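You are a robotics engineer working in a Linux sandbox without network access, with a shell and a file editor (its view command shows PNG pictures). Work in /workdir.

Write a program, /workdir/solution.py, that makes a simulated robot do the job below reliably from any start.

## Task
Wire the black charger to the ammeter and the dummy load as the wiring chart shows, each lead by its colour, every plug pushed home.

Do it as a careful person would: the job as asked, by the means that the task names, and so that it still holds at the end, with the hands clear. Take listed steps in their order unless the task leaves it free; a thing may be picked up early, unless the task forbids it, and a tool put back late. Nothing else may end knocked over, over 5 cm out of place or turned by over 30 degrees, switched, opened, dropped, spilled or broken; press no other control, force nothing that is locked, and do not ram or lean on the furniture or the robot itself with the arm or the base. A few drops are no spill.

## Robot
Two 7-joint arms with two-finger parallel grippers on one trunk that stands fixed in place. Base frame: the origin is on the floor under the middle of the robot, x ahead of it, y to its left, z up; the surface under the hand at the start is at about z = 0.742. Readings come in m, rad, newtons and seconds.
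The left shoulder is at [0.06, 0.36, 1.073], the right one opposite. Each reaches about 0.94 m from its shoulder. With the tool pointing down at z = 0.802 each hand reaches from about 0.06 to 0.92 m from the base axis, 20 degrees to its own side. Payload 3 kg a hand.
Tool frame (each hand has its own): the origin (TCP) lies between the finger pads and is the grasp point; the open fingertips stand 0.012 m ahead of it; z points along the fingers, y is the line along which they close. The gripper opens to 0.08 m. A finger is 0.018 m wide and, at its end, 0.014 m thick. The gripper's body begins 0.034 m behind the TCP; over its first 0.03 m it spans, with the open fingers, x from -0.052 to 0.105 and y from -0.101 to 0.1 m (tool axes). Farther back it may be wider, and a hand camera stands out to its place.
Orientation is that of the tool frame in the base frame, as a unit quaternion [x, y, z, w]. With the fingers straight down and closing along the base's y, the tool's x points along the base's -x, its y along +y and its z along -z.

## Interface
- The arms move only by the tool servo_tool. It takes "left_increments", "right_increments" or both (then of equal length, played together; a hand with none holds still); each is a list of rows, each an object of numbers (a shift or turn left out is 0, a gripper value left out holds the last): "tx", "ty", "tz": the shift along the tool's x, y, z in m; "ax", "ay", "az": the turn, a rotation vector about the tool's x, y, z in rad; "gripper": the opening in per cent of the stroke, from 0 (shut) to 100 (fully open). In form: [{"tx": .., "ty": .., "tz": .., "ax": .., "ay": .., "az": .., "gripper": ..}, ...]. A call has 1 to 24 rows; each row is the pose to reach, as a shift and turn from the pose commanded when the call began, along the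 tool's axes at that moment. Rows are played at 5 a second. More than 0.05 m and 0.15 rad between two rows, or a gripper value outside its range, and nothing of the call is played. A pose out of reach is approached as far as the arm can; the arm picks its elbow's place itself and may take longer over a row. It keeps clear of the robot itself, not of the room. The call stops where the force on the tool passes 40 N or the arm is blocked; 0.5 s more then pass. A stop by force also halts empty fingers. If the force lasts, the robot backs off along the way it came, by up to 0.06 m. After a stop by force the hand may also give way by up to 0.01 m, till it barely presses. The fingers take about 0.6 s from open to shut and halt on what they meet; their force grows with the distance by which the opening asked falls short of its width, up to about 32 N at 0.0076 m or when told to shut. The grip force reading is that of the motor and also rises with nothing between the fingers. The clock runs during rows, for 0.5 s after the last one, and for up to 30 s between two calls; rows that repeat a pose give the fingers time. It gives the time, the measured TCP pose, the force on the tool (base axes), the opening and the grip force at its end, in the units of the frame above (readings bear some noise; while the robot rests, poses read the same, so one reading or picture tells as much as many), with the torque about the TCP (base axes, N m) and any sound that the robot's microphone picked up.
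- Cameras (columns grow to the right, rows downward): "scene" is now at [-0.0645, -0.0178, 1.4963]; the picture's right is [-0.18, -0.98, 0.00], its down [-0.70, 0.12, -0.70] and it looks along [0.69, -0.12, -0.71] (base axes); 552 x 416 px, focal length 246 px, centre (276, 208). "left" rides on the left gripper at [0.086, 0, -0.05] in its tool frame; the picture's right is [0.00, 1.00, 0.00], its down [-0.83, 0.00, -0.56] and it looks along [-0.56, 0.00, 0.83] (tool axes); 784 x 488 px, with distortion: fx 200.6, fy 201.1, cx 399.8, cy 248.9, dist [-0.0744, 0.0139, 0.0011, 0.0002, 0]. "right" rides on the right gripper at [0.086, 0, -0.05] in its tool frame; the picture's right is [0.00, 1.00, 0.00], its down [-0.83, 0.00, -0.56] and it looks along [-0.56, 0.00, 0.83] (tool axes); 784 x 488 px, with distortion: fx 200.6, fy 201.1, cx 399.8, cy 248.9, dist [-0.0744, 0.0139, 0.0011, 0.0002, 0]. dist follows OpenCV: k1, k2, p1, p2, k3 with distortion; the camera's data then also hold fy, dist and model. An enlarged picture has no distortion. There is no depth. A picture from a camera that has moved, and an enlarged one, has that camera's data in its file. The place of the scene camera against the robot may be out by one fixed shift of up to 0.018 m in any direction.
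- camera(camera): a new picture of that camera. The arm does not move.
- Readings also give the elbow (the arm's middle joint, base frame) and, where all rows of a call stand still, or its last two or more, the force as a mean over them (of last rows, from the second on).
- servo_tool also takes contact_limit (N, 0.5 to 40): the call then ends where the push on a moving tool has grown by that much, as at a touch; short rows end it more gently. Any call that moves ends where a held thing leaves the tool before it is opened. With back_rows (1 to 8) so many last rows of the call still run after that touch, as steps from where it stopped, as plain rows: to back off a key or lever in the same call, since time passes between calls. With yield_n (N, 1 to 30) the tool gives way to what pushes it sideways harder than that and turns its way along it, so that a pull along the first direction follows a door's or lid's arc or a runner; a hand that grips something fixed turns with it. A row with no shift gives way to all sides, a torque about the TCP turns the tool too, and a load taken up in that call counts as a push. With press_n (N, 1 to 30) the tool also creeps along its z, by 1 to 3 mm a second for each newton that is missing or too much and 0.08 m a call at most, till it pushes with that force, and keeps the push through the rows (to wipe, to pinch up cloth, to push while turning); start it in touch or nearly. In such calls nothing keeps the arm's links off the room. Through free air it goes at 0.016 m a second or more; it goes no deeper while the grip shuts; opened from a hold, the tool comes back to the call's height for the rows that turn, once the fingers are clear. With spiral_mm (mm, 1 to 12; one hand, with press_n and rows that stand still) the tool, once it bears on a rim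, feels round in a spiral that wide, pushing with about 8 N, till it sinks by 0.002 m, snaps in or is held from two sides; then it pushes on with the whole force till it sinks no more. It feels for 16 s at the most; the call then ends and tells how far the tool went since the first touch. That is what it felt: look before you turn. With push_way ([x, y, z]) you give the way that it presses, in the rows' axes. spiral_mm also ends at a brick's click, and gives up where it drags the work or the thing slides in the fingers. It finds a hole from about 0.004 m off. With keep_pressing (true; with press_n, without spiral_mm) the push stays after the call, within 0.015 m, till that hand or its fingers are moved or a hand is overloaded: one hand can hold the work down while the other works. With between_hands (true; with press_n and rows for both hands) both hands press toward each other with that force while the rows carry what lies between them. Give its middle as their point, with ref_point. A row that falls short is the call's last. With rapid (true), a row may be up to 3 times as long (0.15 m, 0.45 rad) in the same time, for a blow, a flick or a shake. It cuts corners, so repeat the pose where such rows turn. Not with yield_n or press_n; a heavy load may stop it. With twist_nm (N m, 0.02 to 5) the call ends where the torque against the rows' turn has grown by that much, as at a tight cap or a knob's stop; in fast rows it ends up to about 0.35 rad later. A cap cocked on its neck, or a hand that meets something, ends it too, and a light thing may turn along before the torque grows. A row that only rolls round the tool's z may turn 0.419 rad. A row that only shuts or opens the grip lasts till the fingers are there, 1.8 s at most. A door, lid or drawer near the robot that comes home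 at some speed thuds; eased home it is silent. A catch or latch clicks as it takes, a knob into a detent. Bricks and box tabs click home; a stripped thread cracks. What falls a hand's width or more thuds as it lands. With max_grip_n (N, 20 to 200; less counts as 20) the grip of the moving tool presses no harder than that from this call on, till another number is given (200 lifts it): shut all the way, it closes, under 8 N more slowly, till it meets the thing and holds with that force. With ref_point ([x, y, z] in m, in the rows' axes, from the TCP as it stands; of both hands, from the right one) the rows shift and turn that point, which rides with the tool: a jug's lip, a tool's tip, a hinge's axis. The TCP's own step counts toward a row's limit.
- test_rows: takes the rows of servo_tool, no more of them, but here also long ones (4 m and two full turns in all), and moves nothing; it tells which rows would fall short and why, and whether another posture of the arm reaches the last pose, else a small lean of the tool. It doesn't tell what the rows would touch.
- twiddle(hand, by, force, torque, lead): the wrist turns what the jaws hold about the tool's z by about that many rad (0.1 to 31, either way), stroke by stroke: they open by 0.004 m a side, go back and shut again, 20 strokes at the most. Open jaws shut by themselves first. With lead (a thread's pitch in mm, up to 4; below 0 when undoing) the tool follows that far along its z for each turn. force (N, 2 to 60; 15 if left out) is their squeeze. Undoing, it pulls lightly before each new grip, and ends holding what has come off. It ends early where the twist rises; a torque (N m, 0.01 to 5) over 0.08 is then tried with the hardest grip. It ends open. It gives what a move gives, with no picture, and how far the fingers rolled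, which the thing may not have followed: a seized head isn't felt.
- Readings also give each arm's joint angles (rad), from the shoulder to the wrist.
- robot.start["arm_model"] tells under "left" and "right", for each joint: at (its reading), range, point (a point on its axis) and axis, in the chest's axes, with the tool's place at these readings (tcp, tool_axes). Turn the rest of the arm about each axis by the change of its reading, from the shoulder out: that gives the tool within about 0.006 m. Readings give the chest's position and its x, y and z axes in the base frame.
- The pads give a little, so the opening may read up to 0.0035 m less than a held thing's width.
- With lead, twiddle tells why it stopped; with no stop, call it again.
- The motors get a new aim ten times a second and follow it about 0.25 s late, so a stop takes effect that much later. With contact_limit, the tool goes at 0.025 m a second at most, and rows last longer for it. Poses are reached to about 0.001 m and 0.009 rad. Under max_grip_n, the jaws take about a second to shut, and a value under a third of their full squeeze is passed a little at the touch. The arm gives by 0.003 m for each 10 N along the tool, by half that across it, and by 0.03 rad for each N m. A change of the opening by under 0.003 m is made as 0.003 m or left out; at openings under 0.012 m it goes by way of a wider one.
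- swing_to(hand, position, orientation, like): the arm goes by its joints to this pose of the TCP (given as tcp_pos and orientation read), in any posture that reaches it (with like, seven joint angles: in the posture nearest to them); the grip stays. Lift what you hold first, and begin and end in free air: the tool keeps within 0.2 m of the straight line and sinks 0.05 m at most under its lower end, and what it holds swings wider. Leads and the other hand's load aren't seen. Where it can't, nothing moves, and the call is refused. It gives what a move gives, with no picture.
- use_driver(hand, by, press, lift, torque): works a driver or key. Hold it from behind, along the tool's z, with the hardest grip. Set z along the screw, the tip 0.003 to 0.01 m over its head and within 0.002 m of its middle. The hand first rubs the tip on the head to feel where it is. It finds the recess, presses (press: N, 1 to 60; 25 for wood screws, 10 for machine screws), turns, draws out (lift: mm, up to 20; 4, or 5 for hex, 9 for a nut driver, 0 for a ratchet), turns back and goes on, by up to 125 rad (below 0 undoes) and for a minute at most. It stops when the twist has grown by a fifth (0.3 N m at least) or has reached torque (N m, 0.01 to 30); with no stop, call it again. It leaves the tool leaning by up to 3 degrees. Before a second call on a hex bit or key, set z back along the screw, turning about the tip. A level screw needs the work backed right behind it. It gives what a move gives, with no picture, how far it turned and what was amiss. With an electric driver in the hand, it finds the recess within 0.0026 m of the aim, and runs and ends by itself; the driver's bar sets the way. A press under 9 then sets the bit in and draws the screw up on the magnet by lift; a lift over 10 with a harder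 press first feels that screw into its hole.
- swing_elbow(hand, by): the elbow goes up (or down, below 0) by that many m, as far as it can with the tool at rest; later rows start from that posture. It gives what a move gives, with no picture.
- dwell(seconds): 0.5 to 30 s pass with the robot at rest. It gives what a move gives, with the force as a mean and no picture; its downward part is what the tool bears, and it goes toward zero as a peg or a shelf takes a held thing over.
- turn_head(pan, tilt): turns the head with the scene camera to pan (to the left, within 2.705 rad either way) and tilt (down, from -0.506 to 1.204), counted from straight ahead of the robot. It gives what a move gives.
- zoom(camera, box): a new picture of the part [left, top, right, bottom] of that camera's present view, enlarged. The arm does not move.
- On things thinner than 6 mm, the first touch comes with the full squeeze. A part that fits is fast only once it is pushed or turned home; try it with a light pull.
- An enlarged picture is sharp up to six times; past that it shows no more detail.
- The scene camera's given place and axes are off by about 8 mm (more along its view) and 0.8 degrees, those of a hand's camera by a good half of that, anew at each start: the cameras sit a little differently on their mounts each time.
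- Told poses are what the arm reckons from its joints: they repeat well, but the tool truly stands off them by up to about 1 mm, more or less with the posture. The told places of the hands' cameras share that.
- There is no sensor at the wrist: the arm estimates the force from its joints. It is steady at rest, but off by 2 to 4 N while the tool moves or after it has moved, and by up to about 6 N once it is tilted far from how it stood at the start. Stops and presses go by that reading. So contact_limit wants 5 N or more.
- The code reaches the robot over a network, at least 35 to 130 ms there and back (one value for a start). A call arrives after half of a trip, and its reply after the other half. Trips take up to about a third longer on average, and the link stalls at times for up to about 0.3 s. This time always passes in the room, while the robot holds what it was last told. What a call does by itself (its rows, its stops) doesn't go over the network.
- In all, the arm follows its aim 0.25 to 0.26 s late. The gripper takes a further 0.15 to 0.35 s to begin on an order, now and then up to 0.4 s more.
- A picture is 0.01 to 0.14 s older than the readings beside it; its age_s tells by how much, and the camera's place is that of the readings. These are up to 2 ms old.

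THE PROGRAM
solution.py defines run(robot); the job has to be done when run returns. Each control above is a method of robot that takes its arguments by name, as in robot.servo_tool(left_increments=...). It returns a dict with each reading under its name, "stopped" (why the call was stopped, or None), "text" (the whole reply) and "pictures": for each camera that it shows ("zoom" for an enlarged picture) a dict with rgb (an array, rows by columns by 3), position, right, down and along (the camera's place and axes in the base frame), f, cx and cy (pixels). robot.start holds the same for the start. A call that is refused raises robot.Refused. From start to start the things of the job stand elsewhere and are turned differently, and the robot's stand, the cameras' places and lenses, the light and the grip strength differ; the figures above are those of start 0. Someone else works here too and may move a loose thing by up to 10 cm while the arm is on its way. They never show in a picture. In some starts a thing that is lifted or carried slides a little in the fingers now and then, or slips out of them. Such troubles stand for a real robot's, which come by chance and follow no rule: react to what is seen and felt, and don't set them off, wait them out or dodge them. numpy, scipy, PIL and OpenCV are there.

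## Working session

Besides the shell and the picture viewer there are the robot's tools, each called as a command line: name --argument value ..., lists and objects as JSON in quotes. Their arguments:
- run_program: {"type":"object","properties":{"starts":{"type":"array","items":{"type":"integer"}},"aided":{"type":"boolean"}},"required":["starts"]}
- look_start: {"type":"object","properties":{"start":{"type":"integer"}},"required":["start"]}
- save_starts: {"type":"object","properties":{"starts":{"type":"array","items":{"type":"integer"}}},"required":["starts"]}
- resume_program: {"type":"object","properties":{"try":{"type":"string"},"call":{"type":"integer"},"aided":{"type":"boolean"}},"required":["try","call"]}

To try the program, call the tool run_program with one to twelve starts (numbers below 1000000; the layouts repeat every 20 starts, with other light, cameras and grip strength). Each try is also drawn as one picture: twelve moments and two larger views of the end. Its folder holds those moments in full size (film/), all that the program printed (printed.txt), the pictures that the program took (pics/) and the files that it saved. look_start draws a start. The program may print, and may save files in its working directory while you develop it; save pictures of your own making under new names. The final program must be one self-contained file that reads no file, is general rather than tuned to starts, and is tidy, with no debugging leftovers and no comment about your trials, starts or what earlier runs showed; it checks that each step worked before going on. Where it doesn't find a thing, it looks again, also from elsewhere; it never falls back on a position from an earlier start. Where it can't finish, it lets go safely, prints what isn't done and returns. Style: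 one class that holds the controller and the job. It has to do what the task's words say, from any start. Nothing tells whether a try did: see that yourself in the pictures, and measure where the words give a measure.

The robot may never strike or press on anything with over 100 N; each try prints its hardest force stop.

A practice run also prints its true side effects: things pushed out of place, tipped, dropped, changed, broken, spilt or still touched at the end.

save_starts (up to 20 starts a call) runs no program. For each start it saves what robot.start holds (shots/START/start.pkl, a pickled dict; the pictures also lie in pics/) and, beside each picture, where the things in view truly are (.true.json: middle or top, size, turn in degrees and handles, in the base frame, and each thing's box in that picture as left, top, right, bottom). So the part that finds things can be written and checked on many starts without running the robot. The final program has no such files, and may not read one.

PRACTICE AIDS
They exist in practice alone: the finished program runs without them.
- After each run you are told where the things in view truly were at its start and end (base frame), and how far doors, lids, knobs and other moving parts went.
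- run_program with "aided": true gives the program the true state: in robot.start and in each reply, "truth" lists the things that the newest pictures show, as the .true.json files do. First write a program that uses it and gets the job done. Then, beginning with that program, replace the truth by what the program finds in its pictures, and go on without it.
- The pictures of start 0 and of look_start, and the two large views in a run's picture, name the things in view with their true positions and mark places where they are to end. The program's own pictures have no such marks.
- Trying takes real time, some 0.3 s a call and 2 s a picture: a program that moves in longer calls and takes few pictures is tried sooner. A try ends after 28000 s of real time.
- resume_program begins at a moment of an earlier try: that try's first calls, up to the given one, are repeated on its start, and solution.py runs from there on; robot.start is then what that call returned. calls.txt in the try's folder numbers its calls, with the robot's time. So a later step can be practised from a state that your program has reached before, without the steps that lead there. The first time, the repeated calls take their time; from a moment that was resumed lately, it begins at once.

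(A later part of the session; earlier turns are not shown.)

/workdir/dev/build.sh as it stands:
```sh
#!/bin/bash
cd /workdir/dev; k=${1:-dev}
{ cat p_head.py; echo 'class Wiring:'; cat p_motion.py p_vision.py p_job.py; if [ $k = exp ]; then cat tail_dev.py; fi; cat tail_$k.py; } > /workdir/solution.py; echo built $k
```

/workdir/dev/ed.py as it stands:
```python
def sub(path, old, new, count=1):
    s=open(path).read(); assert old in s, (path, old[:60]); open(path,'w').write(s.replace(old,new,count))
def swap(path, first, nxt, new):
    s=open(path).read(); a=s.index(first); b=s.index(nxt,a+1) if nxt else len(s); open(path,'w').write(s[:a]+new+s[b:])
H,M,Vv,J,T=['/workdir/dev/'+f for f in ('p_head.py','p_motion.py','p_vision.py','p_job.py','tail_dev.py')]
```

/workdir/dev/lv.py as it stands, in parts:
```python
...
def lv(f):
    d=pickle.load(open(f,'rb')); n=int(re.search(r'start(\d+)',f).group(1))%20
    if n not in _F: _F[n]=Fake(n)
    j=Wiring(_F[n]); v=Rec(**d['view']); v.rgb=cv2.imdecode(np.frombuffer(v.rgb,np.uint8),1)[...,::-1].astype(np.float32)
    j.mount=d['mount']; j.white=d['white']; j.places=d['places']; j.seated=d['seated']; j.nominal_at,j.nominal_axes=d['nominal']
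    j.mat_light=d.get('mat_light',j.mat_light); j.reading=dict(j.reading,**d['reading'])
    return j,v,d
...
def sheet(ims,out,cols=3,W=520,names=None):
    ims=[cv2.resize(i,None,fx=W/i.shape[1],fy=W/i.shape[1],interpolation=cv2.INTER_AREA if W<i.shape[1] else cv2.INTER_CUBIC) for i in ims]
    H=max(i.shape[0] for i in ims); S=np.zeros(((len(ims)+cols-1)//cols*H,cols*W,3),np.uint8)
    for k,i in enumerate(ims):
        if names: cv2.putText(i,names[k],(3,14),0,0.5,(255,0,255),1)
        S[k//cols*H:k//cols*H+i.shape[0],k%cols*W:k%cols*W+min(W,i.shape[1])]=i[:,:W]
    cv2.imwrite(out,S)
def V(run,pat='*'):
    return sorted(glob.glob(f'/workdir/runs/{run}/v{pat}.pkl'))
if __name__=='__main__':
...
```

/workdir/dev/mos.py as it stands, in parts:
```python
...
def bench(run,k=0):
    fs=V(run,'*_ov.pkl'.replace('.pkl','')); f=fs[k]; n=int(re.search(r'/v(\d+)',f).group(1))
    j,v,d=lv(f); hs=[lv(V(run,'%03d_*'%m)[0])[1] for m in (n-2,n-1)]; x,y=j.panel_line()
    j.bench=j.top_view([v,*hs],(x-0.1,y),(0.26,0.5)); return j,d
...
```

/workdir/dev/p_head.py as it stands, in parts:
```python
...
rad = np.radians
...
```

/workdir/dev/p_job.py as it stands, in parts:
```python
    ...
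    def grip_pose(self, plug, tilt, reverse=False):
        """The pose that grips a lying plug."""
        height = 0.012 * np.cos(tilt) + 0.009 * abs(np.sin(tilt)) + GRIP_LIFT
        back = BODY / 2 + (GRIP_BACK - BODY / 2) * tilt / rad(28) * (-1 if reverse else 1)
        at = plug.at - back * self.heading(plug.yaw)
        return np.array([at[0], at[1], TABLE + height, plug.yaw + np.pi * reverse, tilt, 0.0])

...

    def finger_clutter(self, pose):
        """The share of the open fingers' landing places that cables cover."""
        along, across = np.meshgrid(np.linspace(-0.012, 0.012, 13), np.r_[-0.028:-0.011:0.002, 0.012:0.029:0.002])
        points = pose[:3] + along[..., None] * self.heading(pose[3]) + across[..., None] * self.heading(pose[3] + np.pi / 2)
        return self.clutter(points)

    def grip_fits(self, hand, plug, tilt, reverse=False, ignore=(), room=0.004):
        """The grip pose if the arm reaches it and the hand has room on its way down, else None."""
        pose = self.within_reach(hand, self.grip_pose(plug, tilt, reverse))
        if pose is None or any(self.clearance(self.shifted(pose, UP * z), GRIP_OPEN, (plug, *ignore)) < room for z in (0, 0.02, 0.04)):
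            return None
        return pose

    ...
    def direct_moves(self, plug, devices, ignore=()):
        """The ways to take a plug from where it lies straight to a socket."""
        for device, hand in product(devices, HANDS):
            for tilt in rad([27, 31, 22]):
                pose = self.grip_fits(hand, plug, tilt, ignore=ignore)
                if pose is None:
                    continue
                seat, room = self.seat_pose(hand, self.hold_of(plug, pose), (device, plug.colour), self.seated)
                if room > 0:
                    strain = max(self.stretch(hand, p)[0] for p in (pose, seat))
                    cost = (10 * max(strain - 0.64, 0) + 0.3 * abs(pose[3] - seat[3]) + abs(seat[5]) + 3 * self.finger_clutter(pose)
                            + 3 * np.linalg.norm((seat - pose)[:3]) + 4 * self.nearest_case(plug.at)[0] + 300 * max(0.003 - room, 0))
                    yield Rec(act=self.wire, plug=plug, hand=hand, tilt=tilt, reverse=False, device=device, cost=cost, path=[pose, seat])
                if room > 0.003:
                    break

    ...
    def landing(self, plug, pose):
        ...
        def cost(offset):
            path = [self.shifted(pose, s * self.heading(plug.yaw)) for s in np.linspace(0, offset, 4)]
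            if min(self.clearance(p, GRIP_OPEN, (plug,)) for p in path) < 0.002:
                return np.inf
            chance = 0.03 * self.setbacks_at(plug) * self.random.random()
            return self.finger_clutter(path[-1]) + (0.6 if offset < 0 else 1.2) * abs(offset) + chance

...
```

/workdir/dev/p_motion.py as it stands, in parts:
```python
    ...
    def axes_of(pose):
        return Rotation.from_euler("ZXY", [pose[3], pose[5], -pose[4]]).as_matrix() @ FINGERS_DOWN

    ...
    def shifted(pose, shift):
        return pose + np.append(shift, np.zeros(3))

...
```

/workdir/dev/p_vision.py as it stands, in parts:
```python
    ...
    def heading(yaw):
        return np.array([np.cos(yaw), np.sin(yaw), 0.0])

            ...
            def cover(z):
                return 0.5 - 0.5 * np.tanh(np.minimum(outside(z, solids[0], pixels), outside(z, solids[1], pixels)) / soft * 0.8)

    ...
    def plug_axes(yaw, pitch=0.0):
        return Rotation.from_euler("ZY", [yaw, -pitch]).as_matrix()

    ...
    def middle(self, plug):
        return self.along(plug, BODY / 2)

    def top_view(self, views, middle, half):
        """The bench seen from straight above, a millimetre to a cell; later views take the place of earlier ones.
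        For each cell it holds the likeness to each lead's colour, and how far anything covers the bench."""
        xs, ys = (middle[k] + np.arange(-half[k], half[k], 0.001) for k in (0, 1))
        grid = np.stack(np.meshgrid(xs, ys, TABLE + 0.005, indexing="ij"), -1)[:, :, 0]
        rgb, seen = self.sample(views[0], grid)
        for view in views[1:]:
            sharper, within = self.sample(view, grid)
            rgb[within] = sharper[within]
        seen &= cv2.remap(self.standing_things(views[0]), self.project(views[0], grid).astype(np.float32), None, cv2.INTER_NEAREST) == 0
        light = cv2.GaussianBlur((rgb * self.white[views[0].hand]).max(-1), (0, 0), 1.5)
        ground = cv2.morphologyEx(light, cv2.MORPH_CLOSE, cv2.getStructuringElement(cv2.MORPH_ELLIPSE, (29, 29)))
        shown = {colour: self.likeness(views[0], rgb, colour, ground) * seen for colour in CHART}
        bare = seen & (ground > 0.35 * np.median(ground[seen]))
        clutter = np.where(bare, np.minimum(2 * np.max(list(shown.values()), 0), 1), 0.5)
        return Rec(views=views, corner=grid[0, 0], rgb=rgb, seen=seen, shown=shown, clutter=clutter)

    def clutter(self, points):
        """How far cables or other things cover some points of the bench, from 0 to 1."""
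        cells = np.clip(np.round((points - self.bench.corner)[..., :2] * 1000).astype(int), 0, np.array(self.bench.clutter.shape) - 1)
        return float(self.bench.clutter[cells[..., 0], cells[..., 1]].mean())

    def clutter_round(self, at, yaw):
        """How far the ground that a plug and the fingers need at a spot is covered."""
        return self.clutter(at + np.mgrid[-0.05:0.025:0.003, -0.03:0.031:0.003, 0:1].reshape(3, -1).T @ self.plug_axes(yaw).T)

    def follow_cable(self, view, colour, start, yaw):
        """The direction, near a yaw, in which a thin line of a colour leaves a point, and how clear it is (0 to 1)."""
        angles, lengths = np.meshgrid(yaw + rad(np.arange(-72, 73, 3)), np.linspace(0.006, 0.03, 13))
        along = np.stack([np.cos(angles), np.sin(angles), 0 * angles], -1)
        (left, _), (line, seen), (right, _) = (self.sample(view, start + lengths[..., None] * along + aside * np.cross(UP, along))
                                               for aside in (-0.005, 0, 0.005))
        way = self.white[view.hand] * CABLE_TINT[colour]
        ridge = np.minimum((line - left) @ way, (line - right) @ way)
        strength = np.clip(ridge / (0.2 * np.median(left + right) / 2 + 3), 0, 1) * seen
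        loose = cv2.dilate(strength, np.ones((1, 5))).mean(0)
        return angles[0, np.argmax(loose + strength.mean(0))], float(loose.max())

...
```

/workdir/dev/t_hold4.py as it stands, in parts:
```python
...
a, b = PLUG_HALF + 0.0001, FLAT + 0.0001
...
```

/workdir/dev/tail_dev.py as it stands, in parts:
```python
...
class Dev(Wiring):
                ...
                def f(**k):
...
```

View /workdir/pics/s.png

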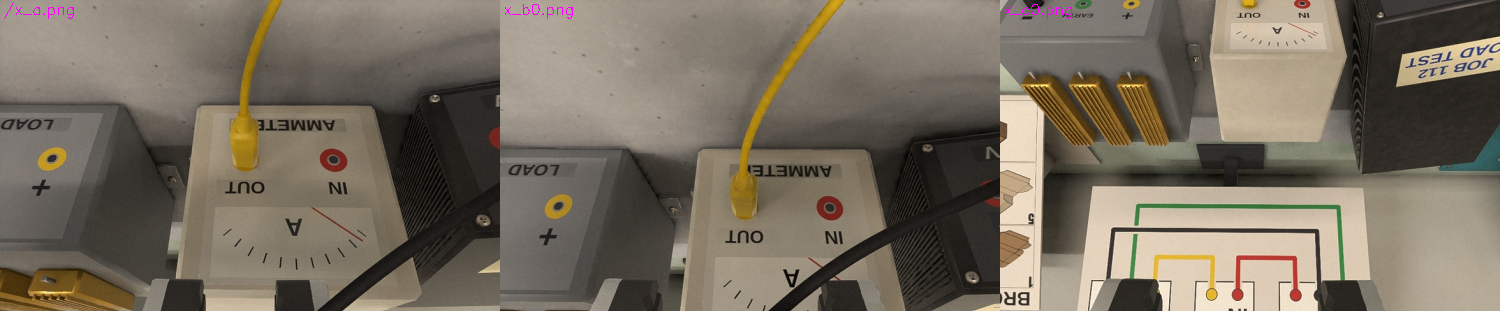

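```bash
cd /workdir/dev; python3 - <<'E'
from ed import *
swap(Vv,'''        bare = seen & (ground > 0.35''','''    def follow_cable(''','''        bare = seen & (ground > 0.35 * np.median(ground[seen]))
        return Rec(views=views, corner=grid[0, 0], rgb=rgb, seen=seen, shown=shown, bare=bare)

    def clutter(self, points, but=None):
        """How far cables or other things cover some points of the bench, from 0 to 1, leaving out one lead."""
        cells = np.clip(np.round((points - self.bench.corner)[..., :2] * 1000).astype(int), 0, np.array(self.bench.bare.shape) - 1)
        cells = cells[..., 0], cells[..., 1]
        covered = np.max([layer[cells] for colour, layer in self.bench.shown.items() if colour != but], 0)
        return float(np.where(self.bench.bare[cells], np.minimum(2 * covered, 1), 0.5).mean())

    def clutter_round(self, at, yaw, but=None):
        """How far the ground that a plug and the fingers need at a spot is covered."""
        return self.clutter(at + np.mgrid[-0.05:0.025:0.003, -0.03:0.031:0.003, 0:1].reshape(3, -1).T @ self.plug_axes(yaw).T, but)

''')
swap(J,'''    def finger_clutter(self, pose):''','''    def grip_fits(''','''    def finger_clutter(self, pose, colour):
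        """How far cables cover the open fingers' landing places, and how far other leads run between them."""
        def strip(across):
            along, across = np.meshgrid(np.linspace(-0.012, 0.012, 13), across)
            return tips + along[..., None] * self.heading(pose[3]) + across[..., None] * self.heading(pose[3] + np.pi / 2)

        tips = pose[:3] + 0.006 * self.axes_of(pose)[:, 2]
        return (self.clutter(strip(np.r_[-0.028:-0.011:0.002, 0.012:0.029:0.002]))
                + 1.5 * self.clutter(strip(np.r_[-0.012:0.0121:0.001]), but=colour))

''')
import re
s=open(J).read()
s=s.replace('self.finger_clutter(pose)','self.finger_clutter(pose, plug.colour)').replace('self.finger_clutter(path[-1])','self.finger_clutter(path[-1], plug.colour)')
open(J,'w').write(s)
sub(T,'self.finger_clutter(pose)','self.finger_clutter(pose, plug.colour)')
E
cd ..; dev/build.sh dev; cd dev; cat > t_lane.py <<'E'
from lv import *
import os
rows=[]
for r in sorted(os.listdir('/workdir/runs')):
    if not '015'<=r[:3]<='018' and r[:3]<'027': continue
    L=open(f'/workdir/runs/{r}/printed.txt').read()
    for blk in L.split('] MOVE ')[1:]:
        h=blk.split('\n')[0]
        m=re.search(r'landing (\S+) clutter',blk)
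        if not m: continue
        n=int(re.search(r' v(\d+) ',h).group(1)); f=V(r,'%03d_pickZ'%(n+1))
        if not f: continue
        out=re.search(r'Trying again: (.*)',blk); out=out.group(1)[:34] if out else 'ok'
        if 'passed its limit' in blk: out+=' FORCE'
        j,v,d=lv(f[0]); p=Rec(**d['plug']); j.bench=j.top_view([v],j.middle(p),(0.075,0.075))
        pose=j.grip_pose(p,rad(27) if 'wire' in h else rad(8)); off=np.arange(-8,8)*0.005
        c=np.array([j.finger_clutter(j.shifted(pose,o*j.heading(p.yaw)),p.colour) for o in off]); k=np.argmin(c+np.where(off<0,0.6,1.2)*abs(off))
        o=float(m.group(1)); rows.append((c[k],'%s:%d %s %s old %.3f (c %.2f) new %.3f (c %.2f) c0 %.2f %s'%(r,n+1,h[:4],p.colour[0],o,c[int(round(o/0.005))+8],off[k],c[k],c[8],out),c[8],out))
rows.sort(key=lambda x:-x[0])
print(len(rows))
for x in rows:
    if x[2]>0.1 or x[0]>0.04 or 'close' in x[3] or 'FORCE' in x[3] or 'caught' in x[3]: print(x[1].replace('_start','_'))
E
python3 t_lane.py
```

```text
built dev
218
016_17:134 wire r old -0.015 (c 0.77) new -0.040 (c 0.73) c0 0.91 ok
015_6:66 wire r old 0.035 (c 0.46) new -0.040 (c 0.47) c0 0.51 the right arm stopped in row 2 (ri FORCE
018_14:45 rela y old -0.005 (c 0.62) new -0.035 (c 0.41) c0 0.58 a cable is caught FORCE
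015_4:41 wire y old 0.000 (c 0.45) new -0.040 (c 0.39) c0 0.45 ok
017_7:48 wire y old 0.000 (c 0.37) new 0.000 (c 0.37) c0 0.37 ok
018_15:77 wire r old -0.025 (c 0.53) new -0.040 (c 0.36) c0 0.46 ok
016_5:95 wire g old -0.015 (c 0.45) new 0.000 (c 0.36) c0 0.36 ok
017_12:54 wire r old -0.015 (c 0.42) new -0.035 (c 0.35) c0 0.40 ok
016_17:122 wire r old -0.010 (c 0.54) new -0.040 (c 0.31) c0 0.60 the fingers didn't close on the re FORCE
018_14:50 wire y old -0.010 (c 0.37) new -0.020 (c 0.30) c0 0.44 ok
018_19:76 wire g old 0.010 (c 0.54) new -0.040 (c 0.30) c0 0.48 a cable is caught
018_15:66 wire r old -0.015 (c 0.39) new -0.040 (c 0.30) c0 0.44 the fingers didn't close on the re FORCE
018_18:77 wire r old -0.035 (c 0.31) new -0.040 (c 0.29) c0 0.47 the right arm fell short of its ai
018_15:35 wire y old -0.015 (c 0.48) new 0.035 (c 0.28) c0 0.55 ok
017_10:70 wire g old -0.010 (c 0.53) new -0.040 (c 0.27) c0 0.56 ok
016_17:30 wire y old 0.000 (c 0.44) new -0.040 (c 0.27) c0 0.44 the yellow plug didn't go into the
015_4:68 wire g old 0.010 (c 0.33) new -0.040 (c 0.26) c0 0.35 ok
018_18:104 wire g old -0.040 (c 0.25) new -0.040 (c 0.25) c0 0.85 the fingers didn't close on the gr
015_0:17 rela r old 0.035 (c 0.34) new -0.015 (c 0.24) c0 0.35 ok
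016_2:90 wire r old -0.020 (c 0.58) new 0.035 (c 0.24) c0 0.59 ok
015_4:17 rela y old -0.035 (c 0.56) new 0.035 (c 0.24) c0 0.59 ok
015_0:47 wire r old -0.015 (c 0.28) new -0.025 (c 0.24) c0 0.50 ok
018_18:109 wire g old -0.040 (c 0.24) new -0.040 (c 0.24) c0 0.51 the fingers didn't close on the gr
018_14:56 wire g old -0.040 (c 0.49) new 0.010 (c 0.24) c0 0.54 the fingers didn't close on the gr
015_0:53 wire r old -0.040 (c 0.49) new 0.035 (c 0.21) c0 0.27 ok
016_5:101 wire g old -0.030 (c 0.25) new -0.015 (c 0.20) c0 0.28 the plug has slid too far in the f
018_15:26 rela y old 0.005 (c 0.40) new -0.035 (c 0.20) c0 0.39 ok
018_18:114 wire g old 0.000 (c 0.22) new 0.005 (c 0.20) c0 0.22 a cable is caught
018_14:39 wire y old 0.035 (c 0.66) new -0.040 (c 0.19) c0 0.68 ok FORCE
015_4:35 wire y old 0.025 (c 0.33) new -0.030 (c 0.18) c0 0.40 ok
017_7:78 wire g old -0.020 (c 0.32) new -0.040 (c 0.18) c0 0.69 ok
017_12:105 wire g old -0.010 (c 0.23) new -0.040 (c 0.17) c0 0.28 ok
016_17:82 wire y old 0.025 (c 0.17) new 0.030 (c 0.16) c0 0.48 the fingers didn't close on the ye
018_15:60 wire g old -0.040 (c 0.16) new -0.040 (c 0.16) c0 0.45 ok
016_17:87 wire y old 0.035 (c 0.16) new 0.035 (c 0.16) c0 0.55 the fingers didn't close on the ye
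015_6:48 wire b old -0.030 (c 0.24) new 0.005 (c 0.15) c0 0.17 ok
018_15:71 wire r old -0.005 (c 0.17) new -0.010 (c 0.14) c0 0.20 ok
015_6:40 wire b old -0.035 (c 0.23) new 0.015 (c 0.14) c0 0.17 the black plug didn't go into the  FORCE
016_17:104 wire y old 0.035 (c 0.15) new -0.015 (c 0.12) c0 0.54 the yellow plug didn't go into the
015_6:78 wire r old 0.035 (c 0.12) new 0.035 (c 0.12) c0 0.41 ok
018_19:44 wire y old -0.015 (c 0.18) new 0.035 (c 0.11) c0 0.31 ok
018_16:48 wire g old 0.000 (c 0.16) new -0.015 (c 0.11) c0 0.16 ok
017_12:17 rela r old 0.020 (c 0.34) new -0.040 (c 0.11) c0 0.44 ok
016_17:92 rela y old 0.035 (c 0.12) new 0.030 (c 0.11) c0 0.47 ok
016_5:70 wire r old 0.000 (c 0.16) new -0.015 (c 0.11) c0 0.16 the right arm fell short of its ai
016_17:155 wire g old -0.010 (c 0.11) new 0.005 (c 0.11) c0 0.12 ok
018_15:41 wire y old -0.010 (c 0.15) new -0.025 (c 0.10) c0 0.22 ok
016_17:140 wire g old 0.030 (c 0.36) new -0.040 (c 0.10) c0 0.38 the fingers didn't close on the gr
015_3:50 wire y old -0.005 (c 0.37) new -0.035 (c 0.10) c0 0.37 the yellow plug didn't go into the
015_3:72 wire b old 0.010 (c 0.10) new 0.000 (c 0.10) c0 0.10 ok
015_6:72 wire r old -0.005 (c 0.09) new -0.005 (c 0.09) c0 0.11 ok
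016_5:88 wire r old 0.000 (c 0.15) new -0.015 (c 0.09) c0 0.15 ok
017_10:39 wire g old -0.015 (c 0.17) new -0.040 (c 0.09) c0 0.53 ok
017_7:66 rela r old -0.025 (c 0.18) new 0.035 (c 0.09) c0 0.28 ok
017_11:90 wire g old -0.020 (c 0.21) new 0.035 (c 0.09) c0 0.57 ok
017_7:60 wire r old -0.010 (c 0.15) new 0.035 (c 0.09) c0 0.23 ok
018_18:176 wire g old 0.000 (c 0.17) new 0.035 (c 0.08) c0 0.17 ok
017_11:35 rela y old 0.000 (c 0.16) new 0.035 (c 0.08) c0 0.16 ok
015_6:54 wire y old 0.000 (c 0.21) new -0.035 (c 0.08) c0 0.21 ok
018_18:98 wire g old 0.010 (c 0.29) new 0.035 (c 0.08) c0 0.25 ok
016_13:238 wire g old -0.005 (c 0.20) new 0.035 (c 0.08) c0 0.22 ok
017_7:54 wire y old 0.000 (c 0.23) new 0.035 (c 0.08) c0 0.23 ok
015_3:21 rela y old 0.000 (c 0.18) new 0.035 (c 0.08) c0 0.18 ok
016_5:40 wire y old 0.000 (c 0.16) new -0.030 (c 0.08) c0 0.16 ok
017_11:29 wire y old -0.015 (c 0.20) new 0.035 (c 0.07) c0 0.25 ok
015_0:35 wire y old -0.015 (c 0.15) new 0.035 (c 0.07) c0 0.20 ok
016_2:77 wire g old 0.000 (c 0.21) new 0.035 (c 0.07) c0 0.21 ok
015_0:76 rela g old 0.000 (c 0.12) new -0.020 (c 0.07) c0 0.12 ok
015_6:89 wire g old -0.015 (c 0.19) new 0.035 (c 0.07) c0 0.23 ok
017_7:17 rela y old -0.010 (c 0.19) new -0.035 (c 0.07) c0 0.22 ok
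015_3:30 rela y old -0.010 (c 0.17) new 0.035 (c 0.07) c0 0.21 ok
018_14:89 wire g old 0.005 (c 0.07) new 0.005 (c 0.07) c0 0.08 ok
016_2:96 wire r old 0.030 (c 0.11) new 0.035 (c 0.07) c0 0.63 ok
018_19:62 wire r old 0.000 (c 0.18) new 0.035 (c 0.06) c0 0.18 ok
016_5:64 wire r old 0.000 (c 0.13) new -0.015 (c 0.06) c0 0.13 ok
018_19:92 wire g old -0.010 (c 0.06) new -0.010 (c 0.06) c0 0.14 ok
015_4:78 rela r old 0.000 (c 0.12) new -0.015 (c 0.06) c0 0.12 ok
018_18:93 wire g old 0.000 (c 0.16) new 0.035 (c 0.06) c0 0.16 the fingers didn't close on the gr
016_2:49 wire y old 0.000 (c 0.17) new 0.035 (c 0.06) c0 0.17 ok
017_12:64 rela r old 0.000 (c 0.21) new 0.035 (c 0.06) c0 0.21 ok
017_7:84 wire g old -0.025 (c 0.43) new 0.035 (c 0.06) c0 0.38 the green plug didn't go into the 
018_15:17 rela g old 0.000 (c 0.22) new 0.035 (c 0.06) c0 0.22 ok
018_15:84 wire g old 0.000 (c 0.06) new -0.005 (c 0.06) c0 0.06 ok
015_6:60 wire y old 0.000 (c 0.17) new 0.035 (c 0.05) c0 0.17 the left arm doesn't come up
018_16:65 rela g old -0.035 (c 0.14) new 0.035 (c 0.05) c0 0.19 ok
016_17:127 wire r old 0.000 (c 0.20) new 0.035 (c 0.05) c0 0.20 ok
015_4:106 wire g old -0.015 (c 0.10) new -0.035 (c 0.05) c0 0.58 ok
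018_18:36 rela y old 0.000 (c 0.24) new 0.020 (c 0.05) c0 0.24 ok
016_2:84 wire g old 0.000 (c 0.19) new 0.035 (c 0.05) c0 0.19 ok
017_12:111 wire g old 0.000 (c 0.20) new 0.035 (c 0.05) c0 0.20 ok
015_0:71 wire g old 0.000 (c 0.07) new -0.015 (c 0.05) c0 0.07 ok
016_17:76 wire y old 0.020 (c 0.14) new 0.035 (c 0.05) c0 0.51 the plug has slid too far in the f
016_2:43 wire y old 0.000 (c 0.14) new 0.035 (c 0.05) c0 0.14 ok
016_13:244 wire g old 0.000 (c 0.05) new 0.005 (c 0.05) c0 0.05 ok
017_7:71 wire r old 0.000 (c 0.15) new -0.030 (c 0.04) c0 0.15 ok
015_6:84 wire g old 0.000 (c 0.12) new 0.035 (c 0.04) c0 0.12 ok
018_19:56 wire r old 0.000 (c 0.20) new 0.035 (c 0.04) c0 0.20 ok
017_12:26 wire y old 0.000 (c 0.16) new 0.035 (c 0.04) c0 0.16 ok
015_3:44 wire y old -0.010 (c 0.14) new -0.025 (c 0.04) c0 0.20 ok
018_16:82 wire r old 0.000 (c 0.10) new -0.025 (c 0.03) c0 0.10 ok
016_2:55 wire b old -0.035 (c 0.20) new -0.040 (c 0.03) c0 0.31 ok
016_17:111 rela y old 0.035 (c 0.03) new 0.035 (c 0.03) c0 0.19 ok
017_10:23 wire y old 0.000 (c 0.13) new 0.030 (c 0.03) c0 0.13 ok
018_18:41 wire y old 0.000 (c 0.15) new 0.035 (c 0.03) c0 0.15 ok
015_4:89 rela r old 0.000 (c 0.11) new -0.025 (c 0.03) c0 0.11 ok
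015_0:41 wire y old 0.000 (c 0.12) new -0.020 (c 0.02) c0 0.12 ok
015_6:21 rela y old 0.000 (c 0.17) new 0.035 (c 0.02) c0 0.17 ok
015_3:104 wire r old -0.025 (c 0.07) new -0.040 (c 0.02) c0 0.54 the red plug didn't go into the am
016_17:70 wire y old -0.035 (c 0.02) new -0.035 (c 0.02) c0 0.39 ok
015_3:58 wire y old -0.030 (c 0.02) new -0.030 (c 0.02) c0 0.31 the yellow plug didn't go into the
017_12:32 wire y old 0.000 (c 0.13) new 0.035 (c 0.02) c0 0.13 ok
017_10:29 wire y old 0.000 (c 0.19) new 0.030 (c 0.02) c0 0.19 ok
016_2:30 rela y old 0.000 (c 0.15) new 0.035 (c 0.02) c0 0.15 ok
016_5:21 rela y old 0.000 (c 0.12) new -0.040 (c 0.02) c0 0.12 ok
018_16:70 wire g old 0.000 (c 0.12) new -0.025 (c 0.01) c0 0.12 ok
018_19:81 wire g old -0.035 (c 0.30) new 0.025 (c 0.01) c0 0.33 the fingers didn't close on the gr
015_3:92 wire g old 0.025 (c 0.10) new -0.040 (c 0.01) c0 0.42 ok
017_12:48 wire b old 0.030 (c 0.00) new 0.025 (c 0.01) c0 0.15 ok
016_17:97 wire y old -0.030 (c 0.02) new -0.035 (c 0.01) c0 0.43 the yellow plug didn't go into the
018_18:162 wire g old 0.000 (c 0.01) new -0.010 (c 0.00) c0 0.01 the fingers didn't close on the gr
017_12:38 wire b old -0.005 (c 0.47) new -0.030 (c 0.00) c0 0.27 something is in the way of the fin
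017_10:63 wire b old -0.025 (c 0.00) new -0.025 (c 0.00) c0 0.45 ok
018_18:167 rela g old -0.005 (c 0.00) new 0.000 (c 0.00) c0 0.00 the fingers didn't close on the gr
016_17:116 wire y old -0.015 (c 0.02) new -0.020 (c 0.00) c0 0.19 ok
018_18:143 wire g old 0.000 (c 0.00) new 0.000 (c 0.00) c0 0.00 the fingers didn't close on the gr
015_0:59 wire b old -0.025 (c 0.00) new -0.025 (c 0.00) c0 0.44 ok
015_0:65 wire b old -0.025 (c 0.01) new -0.030 (c 0.00) c0 0.45 ok
017_12:83 rela b old -0.025 (c 0.00) new -0.020 (c 0.00) c0 0.10 ok
017_7:90 wire g old -0.005 (c 0.06) new -0.015 (c 0.00) c0 0.12 the plug has slid too far in the f
018_18:119 wire g old 0.000 (c 0.00) new 0.000 (c 0.00) c0 0.00 the fingers didn't close on the gr
018_18:124 wire g old 0.000 (c 0.00) new 0.000 (c 0.00) c0 0.00 the fingers didn't close on the gr
018_18:129 rela g old 0.005 (c 0.02) new -0.020 (c 0.00) c0 0.02 the fingers didn't close on the gr
018_18:148 rela g old 0.005 (c 0.01) new 0.000 (c 0.00) c0 0.00 the fingers didn't close on the gr
018_18:157 wire g old 0.000 (c 0.00) new 0.000 (c 0.00) c0 0.00 the fingers didn't close on the gr
```

```bash
cd /workdir/dev; cat > t_blk.py <<'E'
from lv import *
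ims=[];names=[]
for a in sys.argv[1:]:
    r,n=a.split(':'); r=r.replace('_','_start'); j,v,d=lv(V(r,'%03d_pickZ'%int(n))[0]); p=Rec(**d['plug']); b=j.top_view([v],j.middle(p),(0.045,0.045))
    rgb=np.clip(b.rgb[::-1,::-1,::-1]*1.2,0,255).astype(np.uint8)
    light=(b.rgb*j.white[v.hand]).max(-1); g=cv2.morphologyEx(cv2.GaussianBlur(light,(0,0),1.5),cv2.MORPH_CLOSE,cv2.getStructuringElement(cv2.MORPH_ELLIPSE,(29,29)))
    ra=(light/g)[::-1,::-1]; im=np.full(rgb.shape,255,np.uint8); k=b.shown['black'][::-1,::-1]>0
    for t,c in ((0.62,(200,200,200)),(0.5,(0,200,0)),(0.42,(0,160,255)),(0.34,(0,0,255)),(0.26,(0,0,0))): im[(ra<t)&k]=c
    ims.append(cv2.resize(np.hstack([rgb,im]),None,fx=2,fy=2,interpolation=cv2.INTER_NEAREST)); names.append(a)
sheet(ims,'/workdir/pics/s.png',4,360,names)
E
python3 t_blk.py 017_7:48 015_4:41 018_18:93 018_18:36 017_12:64 018_15:17 016_2:84 017_7:54 015_6:54 018_14:39 018_15:66 016_5:95 018_14:50 018_14:45 017_12:38 015_6:40 016_17:134 015_6:66 018_15:77 017_12:54
```

```text
(no output)
```

View /workdir/pics/s.png

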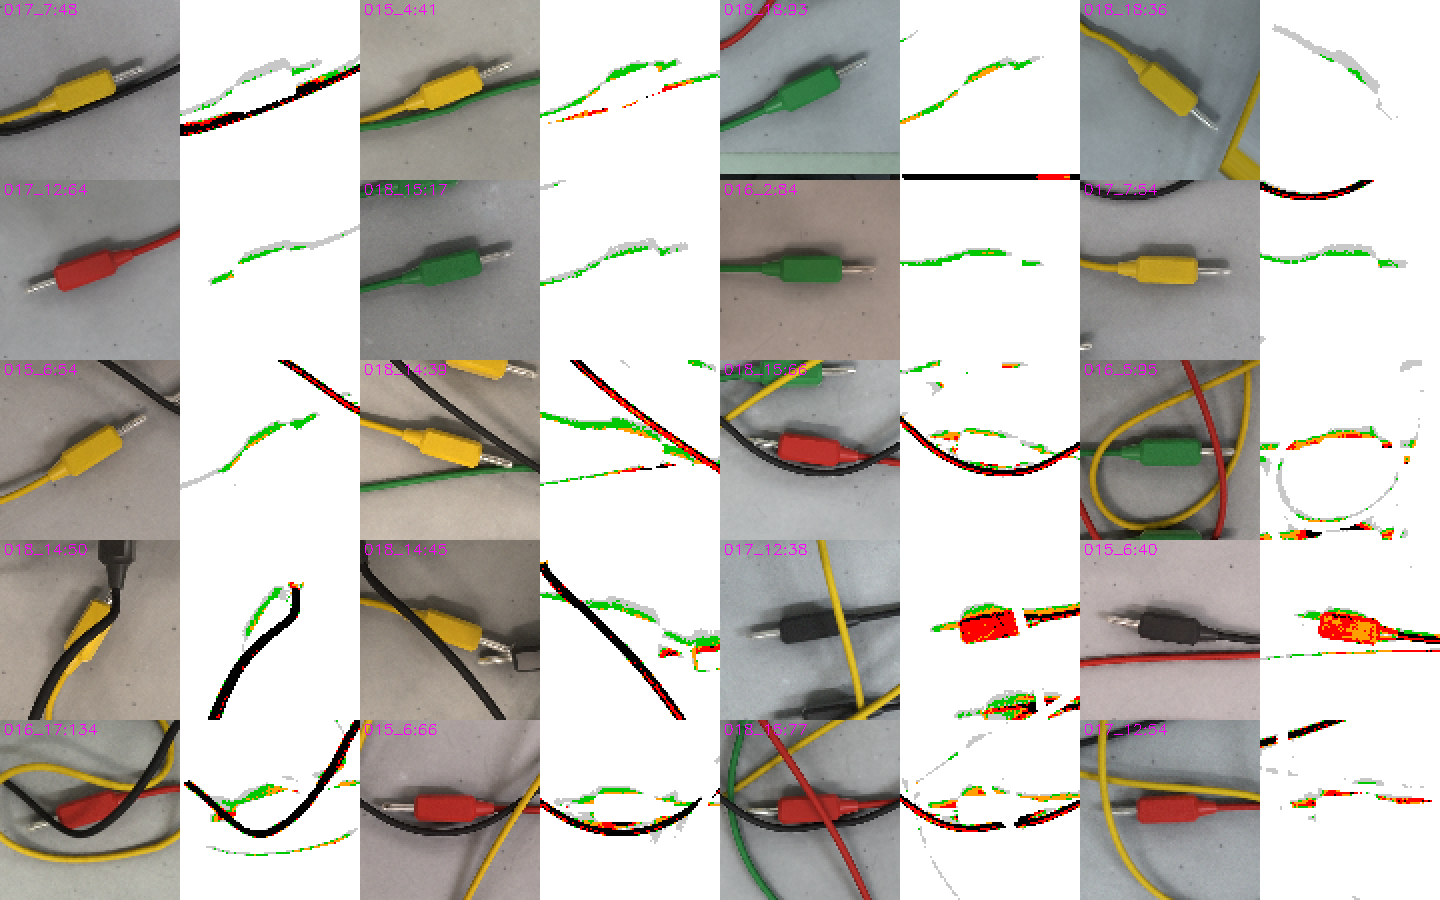

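```bash
cd /workdir/dev; python3 - <<'E'
from ed import *
sub(Vv,'''        bare = seen & (ground > 0.35 * np.median(ground[seen]))
        return Rec(views=views, corner=grid[0, 0], rgb=rgb, seen=seen, shown=shown, bare=bare)
''','''        cover = {colour: np.minimum(2 * layer, 1) for colour, layer in shown.items()}
        cover["black"] = np.minimum(2 * cv2.blur(np.clip(5 * shown["black"] - 4, 0, 1), (3, 3)), 1)
        cover["unseen"] = np.where(seen & (ground > 0.35 * np.median(ground[seen])), 0, 0.5)
        return Rec(views=views, corner=grid[0, 0], rgb=rgb, seen=seen, shown=shown, cover=cover)
''')
swap(Vv,'''        cells = np.clip(np.round((points - self.bench.corner)''','''    def clutter_round(''','''        cells = np.clip(np.round((points - self.bench.corner)[..., :2] * 1000).astype(int), 0, np.array(self.bench.seen.shape) - 1)
        return float(np.max([layer[cells[..., 0], cells[..., 1]] for name, layer in self.bench.cover.items() if name != but], 0).mean())

''')
sub(Vv,"For each cell it holds the likeness to each lead's colour, and how far anything covers the bench.","For each cell it holds the likeness to each lead's colour, and how far each lead, shadows apart, covers it.")
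E
cd ..; dev/build.sh dev; cd dev; sed -i "s/if x\[2\]>0.1 or x\[0\]>0.04 or/if x[0]>0.06 or/" t_lane.py; python3 t_lane.py | grep -v '018_18:1[1-6][0-9] .*c0 0.0'
```

```text
built dev
218
016_17:134 wire r old -0.015 (c 0.79) new 0.035 (c 0.65) c0 0.78 ok
018_15:77 wire r old -0.025 (c 0.59) new -0.005 (c 0.45) c0 0.50 ok
018_14:50 wire y old -0.010 (c 0.38) new 0.000 (c 0.39) c0 0.39 ok
015_6:66 wire r old 0.035 (c 0.38) new 0.035 (c 0.38) c0 0.46 the right arm stopped in row 2 (ri FORCE
017_12:54 wire r old -0.015 (c 0.40) new -0.005 (c 0.37) c0 0.38 ok
018_15:66 wire r old -0.015 (c 0.37) new -0.040 (c 0.34) c0 0.42 the fingers didn't close on the re FORCE
018_14:45 rela y old -0.005 (c 0.40) new 0.005 (c 0.33) c0 0.37 a cable is caught FORCE
016_5:95 wire g old -0.015 (c 0.43) new 0.005 (c 0.32) c0 0.34 ok
018_18:104 wire g old -0.040 (c 0.28) new -0.040 (c 0.28) c0 0.79 the fingers didn't close on the gr
015_0:47 wire r old -0.015 (c 0.37) new 0.035 (c 0.28) c0 0.47 ok
016_17:122 wire r old -0.010 (c 0.38) new -0.040 (c 0.26) c0 0.37 the fingers didn't close on the re FORCE
017_7:48 wire y old 0.000 (c 0.25) new 0.000 (c 0.25) c0 0.25 ok
017_10:70 wire g old -0.010 (c 0.33) new -0.040 (c 0.24) c0 0.31 ok
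018_18:109 wire g old -0.040 (c 0.26) new 0.015 (c 0.24) c0 0.44 the fingers didn't close on the gr
018_19:76 wire g old 0.010 (c 0.36) new -0.040 (c 0.23) c0 0.32 a cable is caught
015_4:41 wire y old 0.000 (c 0.25) new 0.005 (c 0.23) c0 0.25 ok
015_0:17 rela r old 0.035 (c 0.31) new -0.020 (c 0.22) c0 0.35 ok
018_18:77 wire r old -0.035 (c 0.23) new -0.015 (c 0.21) c0 0.27 the right arm fell short of its ai
018_14:56 wire g old -0.040 (c 0.40) new 0.010 (c 0.20) c0 0.36 the fingers didn't close on the gr
016_2:90 wire r old -0.020 (c 0.51) new 0.035 (c 0.18) c0 0.57 ok
015_0:53 wire r old -0.040 (c 0.52) new 0.035 (c 0.16) c0 0.29 ok
015_4:68 wire g old 0.010 (c 0.25) new -0.040 (c 0.16) c0 0.28 ok
015_4:17 rela y old -0.035 (c 0.48) new 0.035 (c 0.16) c0 0.37 ok
018_18:114 wire g old 0.000 (c 0.18) new 0.005 (c 0.14) c0 0.18 a cable is caught
018_15:35 wire y old -0.015 (c 0.30) new 0.035 (c 0.13) c0 0.35 ok
016_5:101 wire g old -0.030 (c 0.19) new -0.025 (c 0.13) c0 0.24 the plug has slid too far in the f
016_17:30 wire y old 0.000 (c 0.29) new -0.040 (c 0.12) c0 0.29 the yellow plug didn't go into the
015_6:48 wire b old -0.030 (c 0.24) new 0.005 (c 0.11) c0 0.14 ok
015_6:40 wire b old -0.035 (c 0.23) new 0.025 (c 0.11) c0 0.17 the black plug didn't go into the  FORCE
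016_17:104 wire y old 0.035 (c 0.11) new -0.015 (c 0.11) c0 0.60 the yellow plug didn't go into the
016_17:87 wire y old 0.035 (c 0.10) new 0.030 (c 0.10) c0 0.66 the fingers didn't close on the ye
018_15:71 wire r old -0.005 (c 0.13) new -0.010 (c 0.10) c0 0.18 ok
016_17:155 wire g old -0.010 (c 0.11) new 0.005 (c 0.10) c0 0.11 ok
015_4:35 wire y old 0.025 (c 0.29) new -0.020 (c 0.10) c0 0.21 ok
016_17:140 wire g old 0.030 (c 0.30) new -0.040 (c 0.10) c0 0.33 the fingers didn't close on the gr
015_3:72 wire b old 0.010 (c 0.10) new 0.000 (c 0.10) c0 0.10 ok
018_15:26 rela y old 0.005 (c 0.37) new -0.020 (c 0.10) c0 0.33 ok
017_12:17 rela r old 0.020 (c 0.39) new -0.040 (c 0.09) c0 0.42 ok
016_17:82 wire y old 0.025 (c 0.07) new 0.025 (c 0.07) c0 0.35 the fingers didn't close on the ye
018_18:98 wire g old 0.010 (c 0.16) new -0.015 (c 0.07) c0 0.14 ok
018_14:39 wire y old 0.035 (c 0.60) new -0.040 (c 0.05) c0 0.46 ok FORCE
018_18:93 wire g old 0.000 (c 0.10) new 0.025 (c 0.01) c0 0.10 the fingers didn't close on the gr
018_19:81 wire g old -0.035 (c 0.30) new 0.020 (c 0.01) c0 0.26 the fingers didn't close on the gr
```

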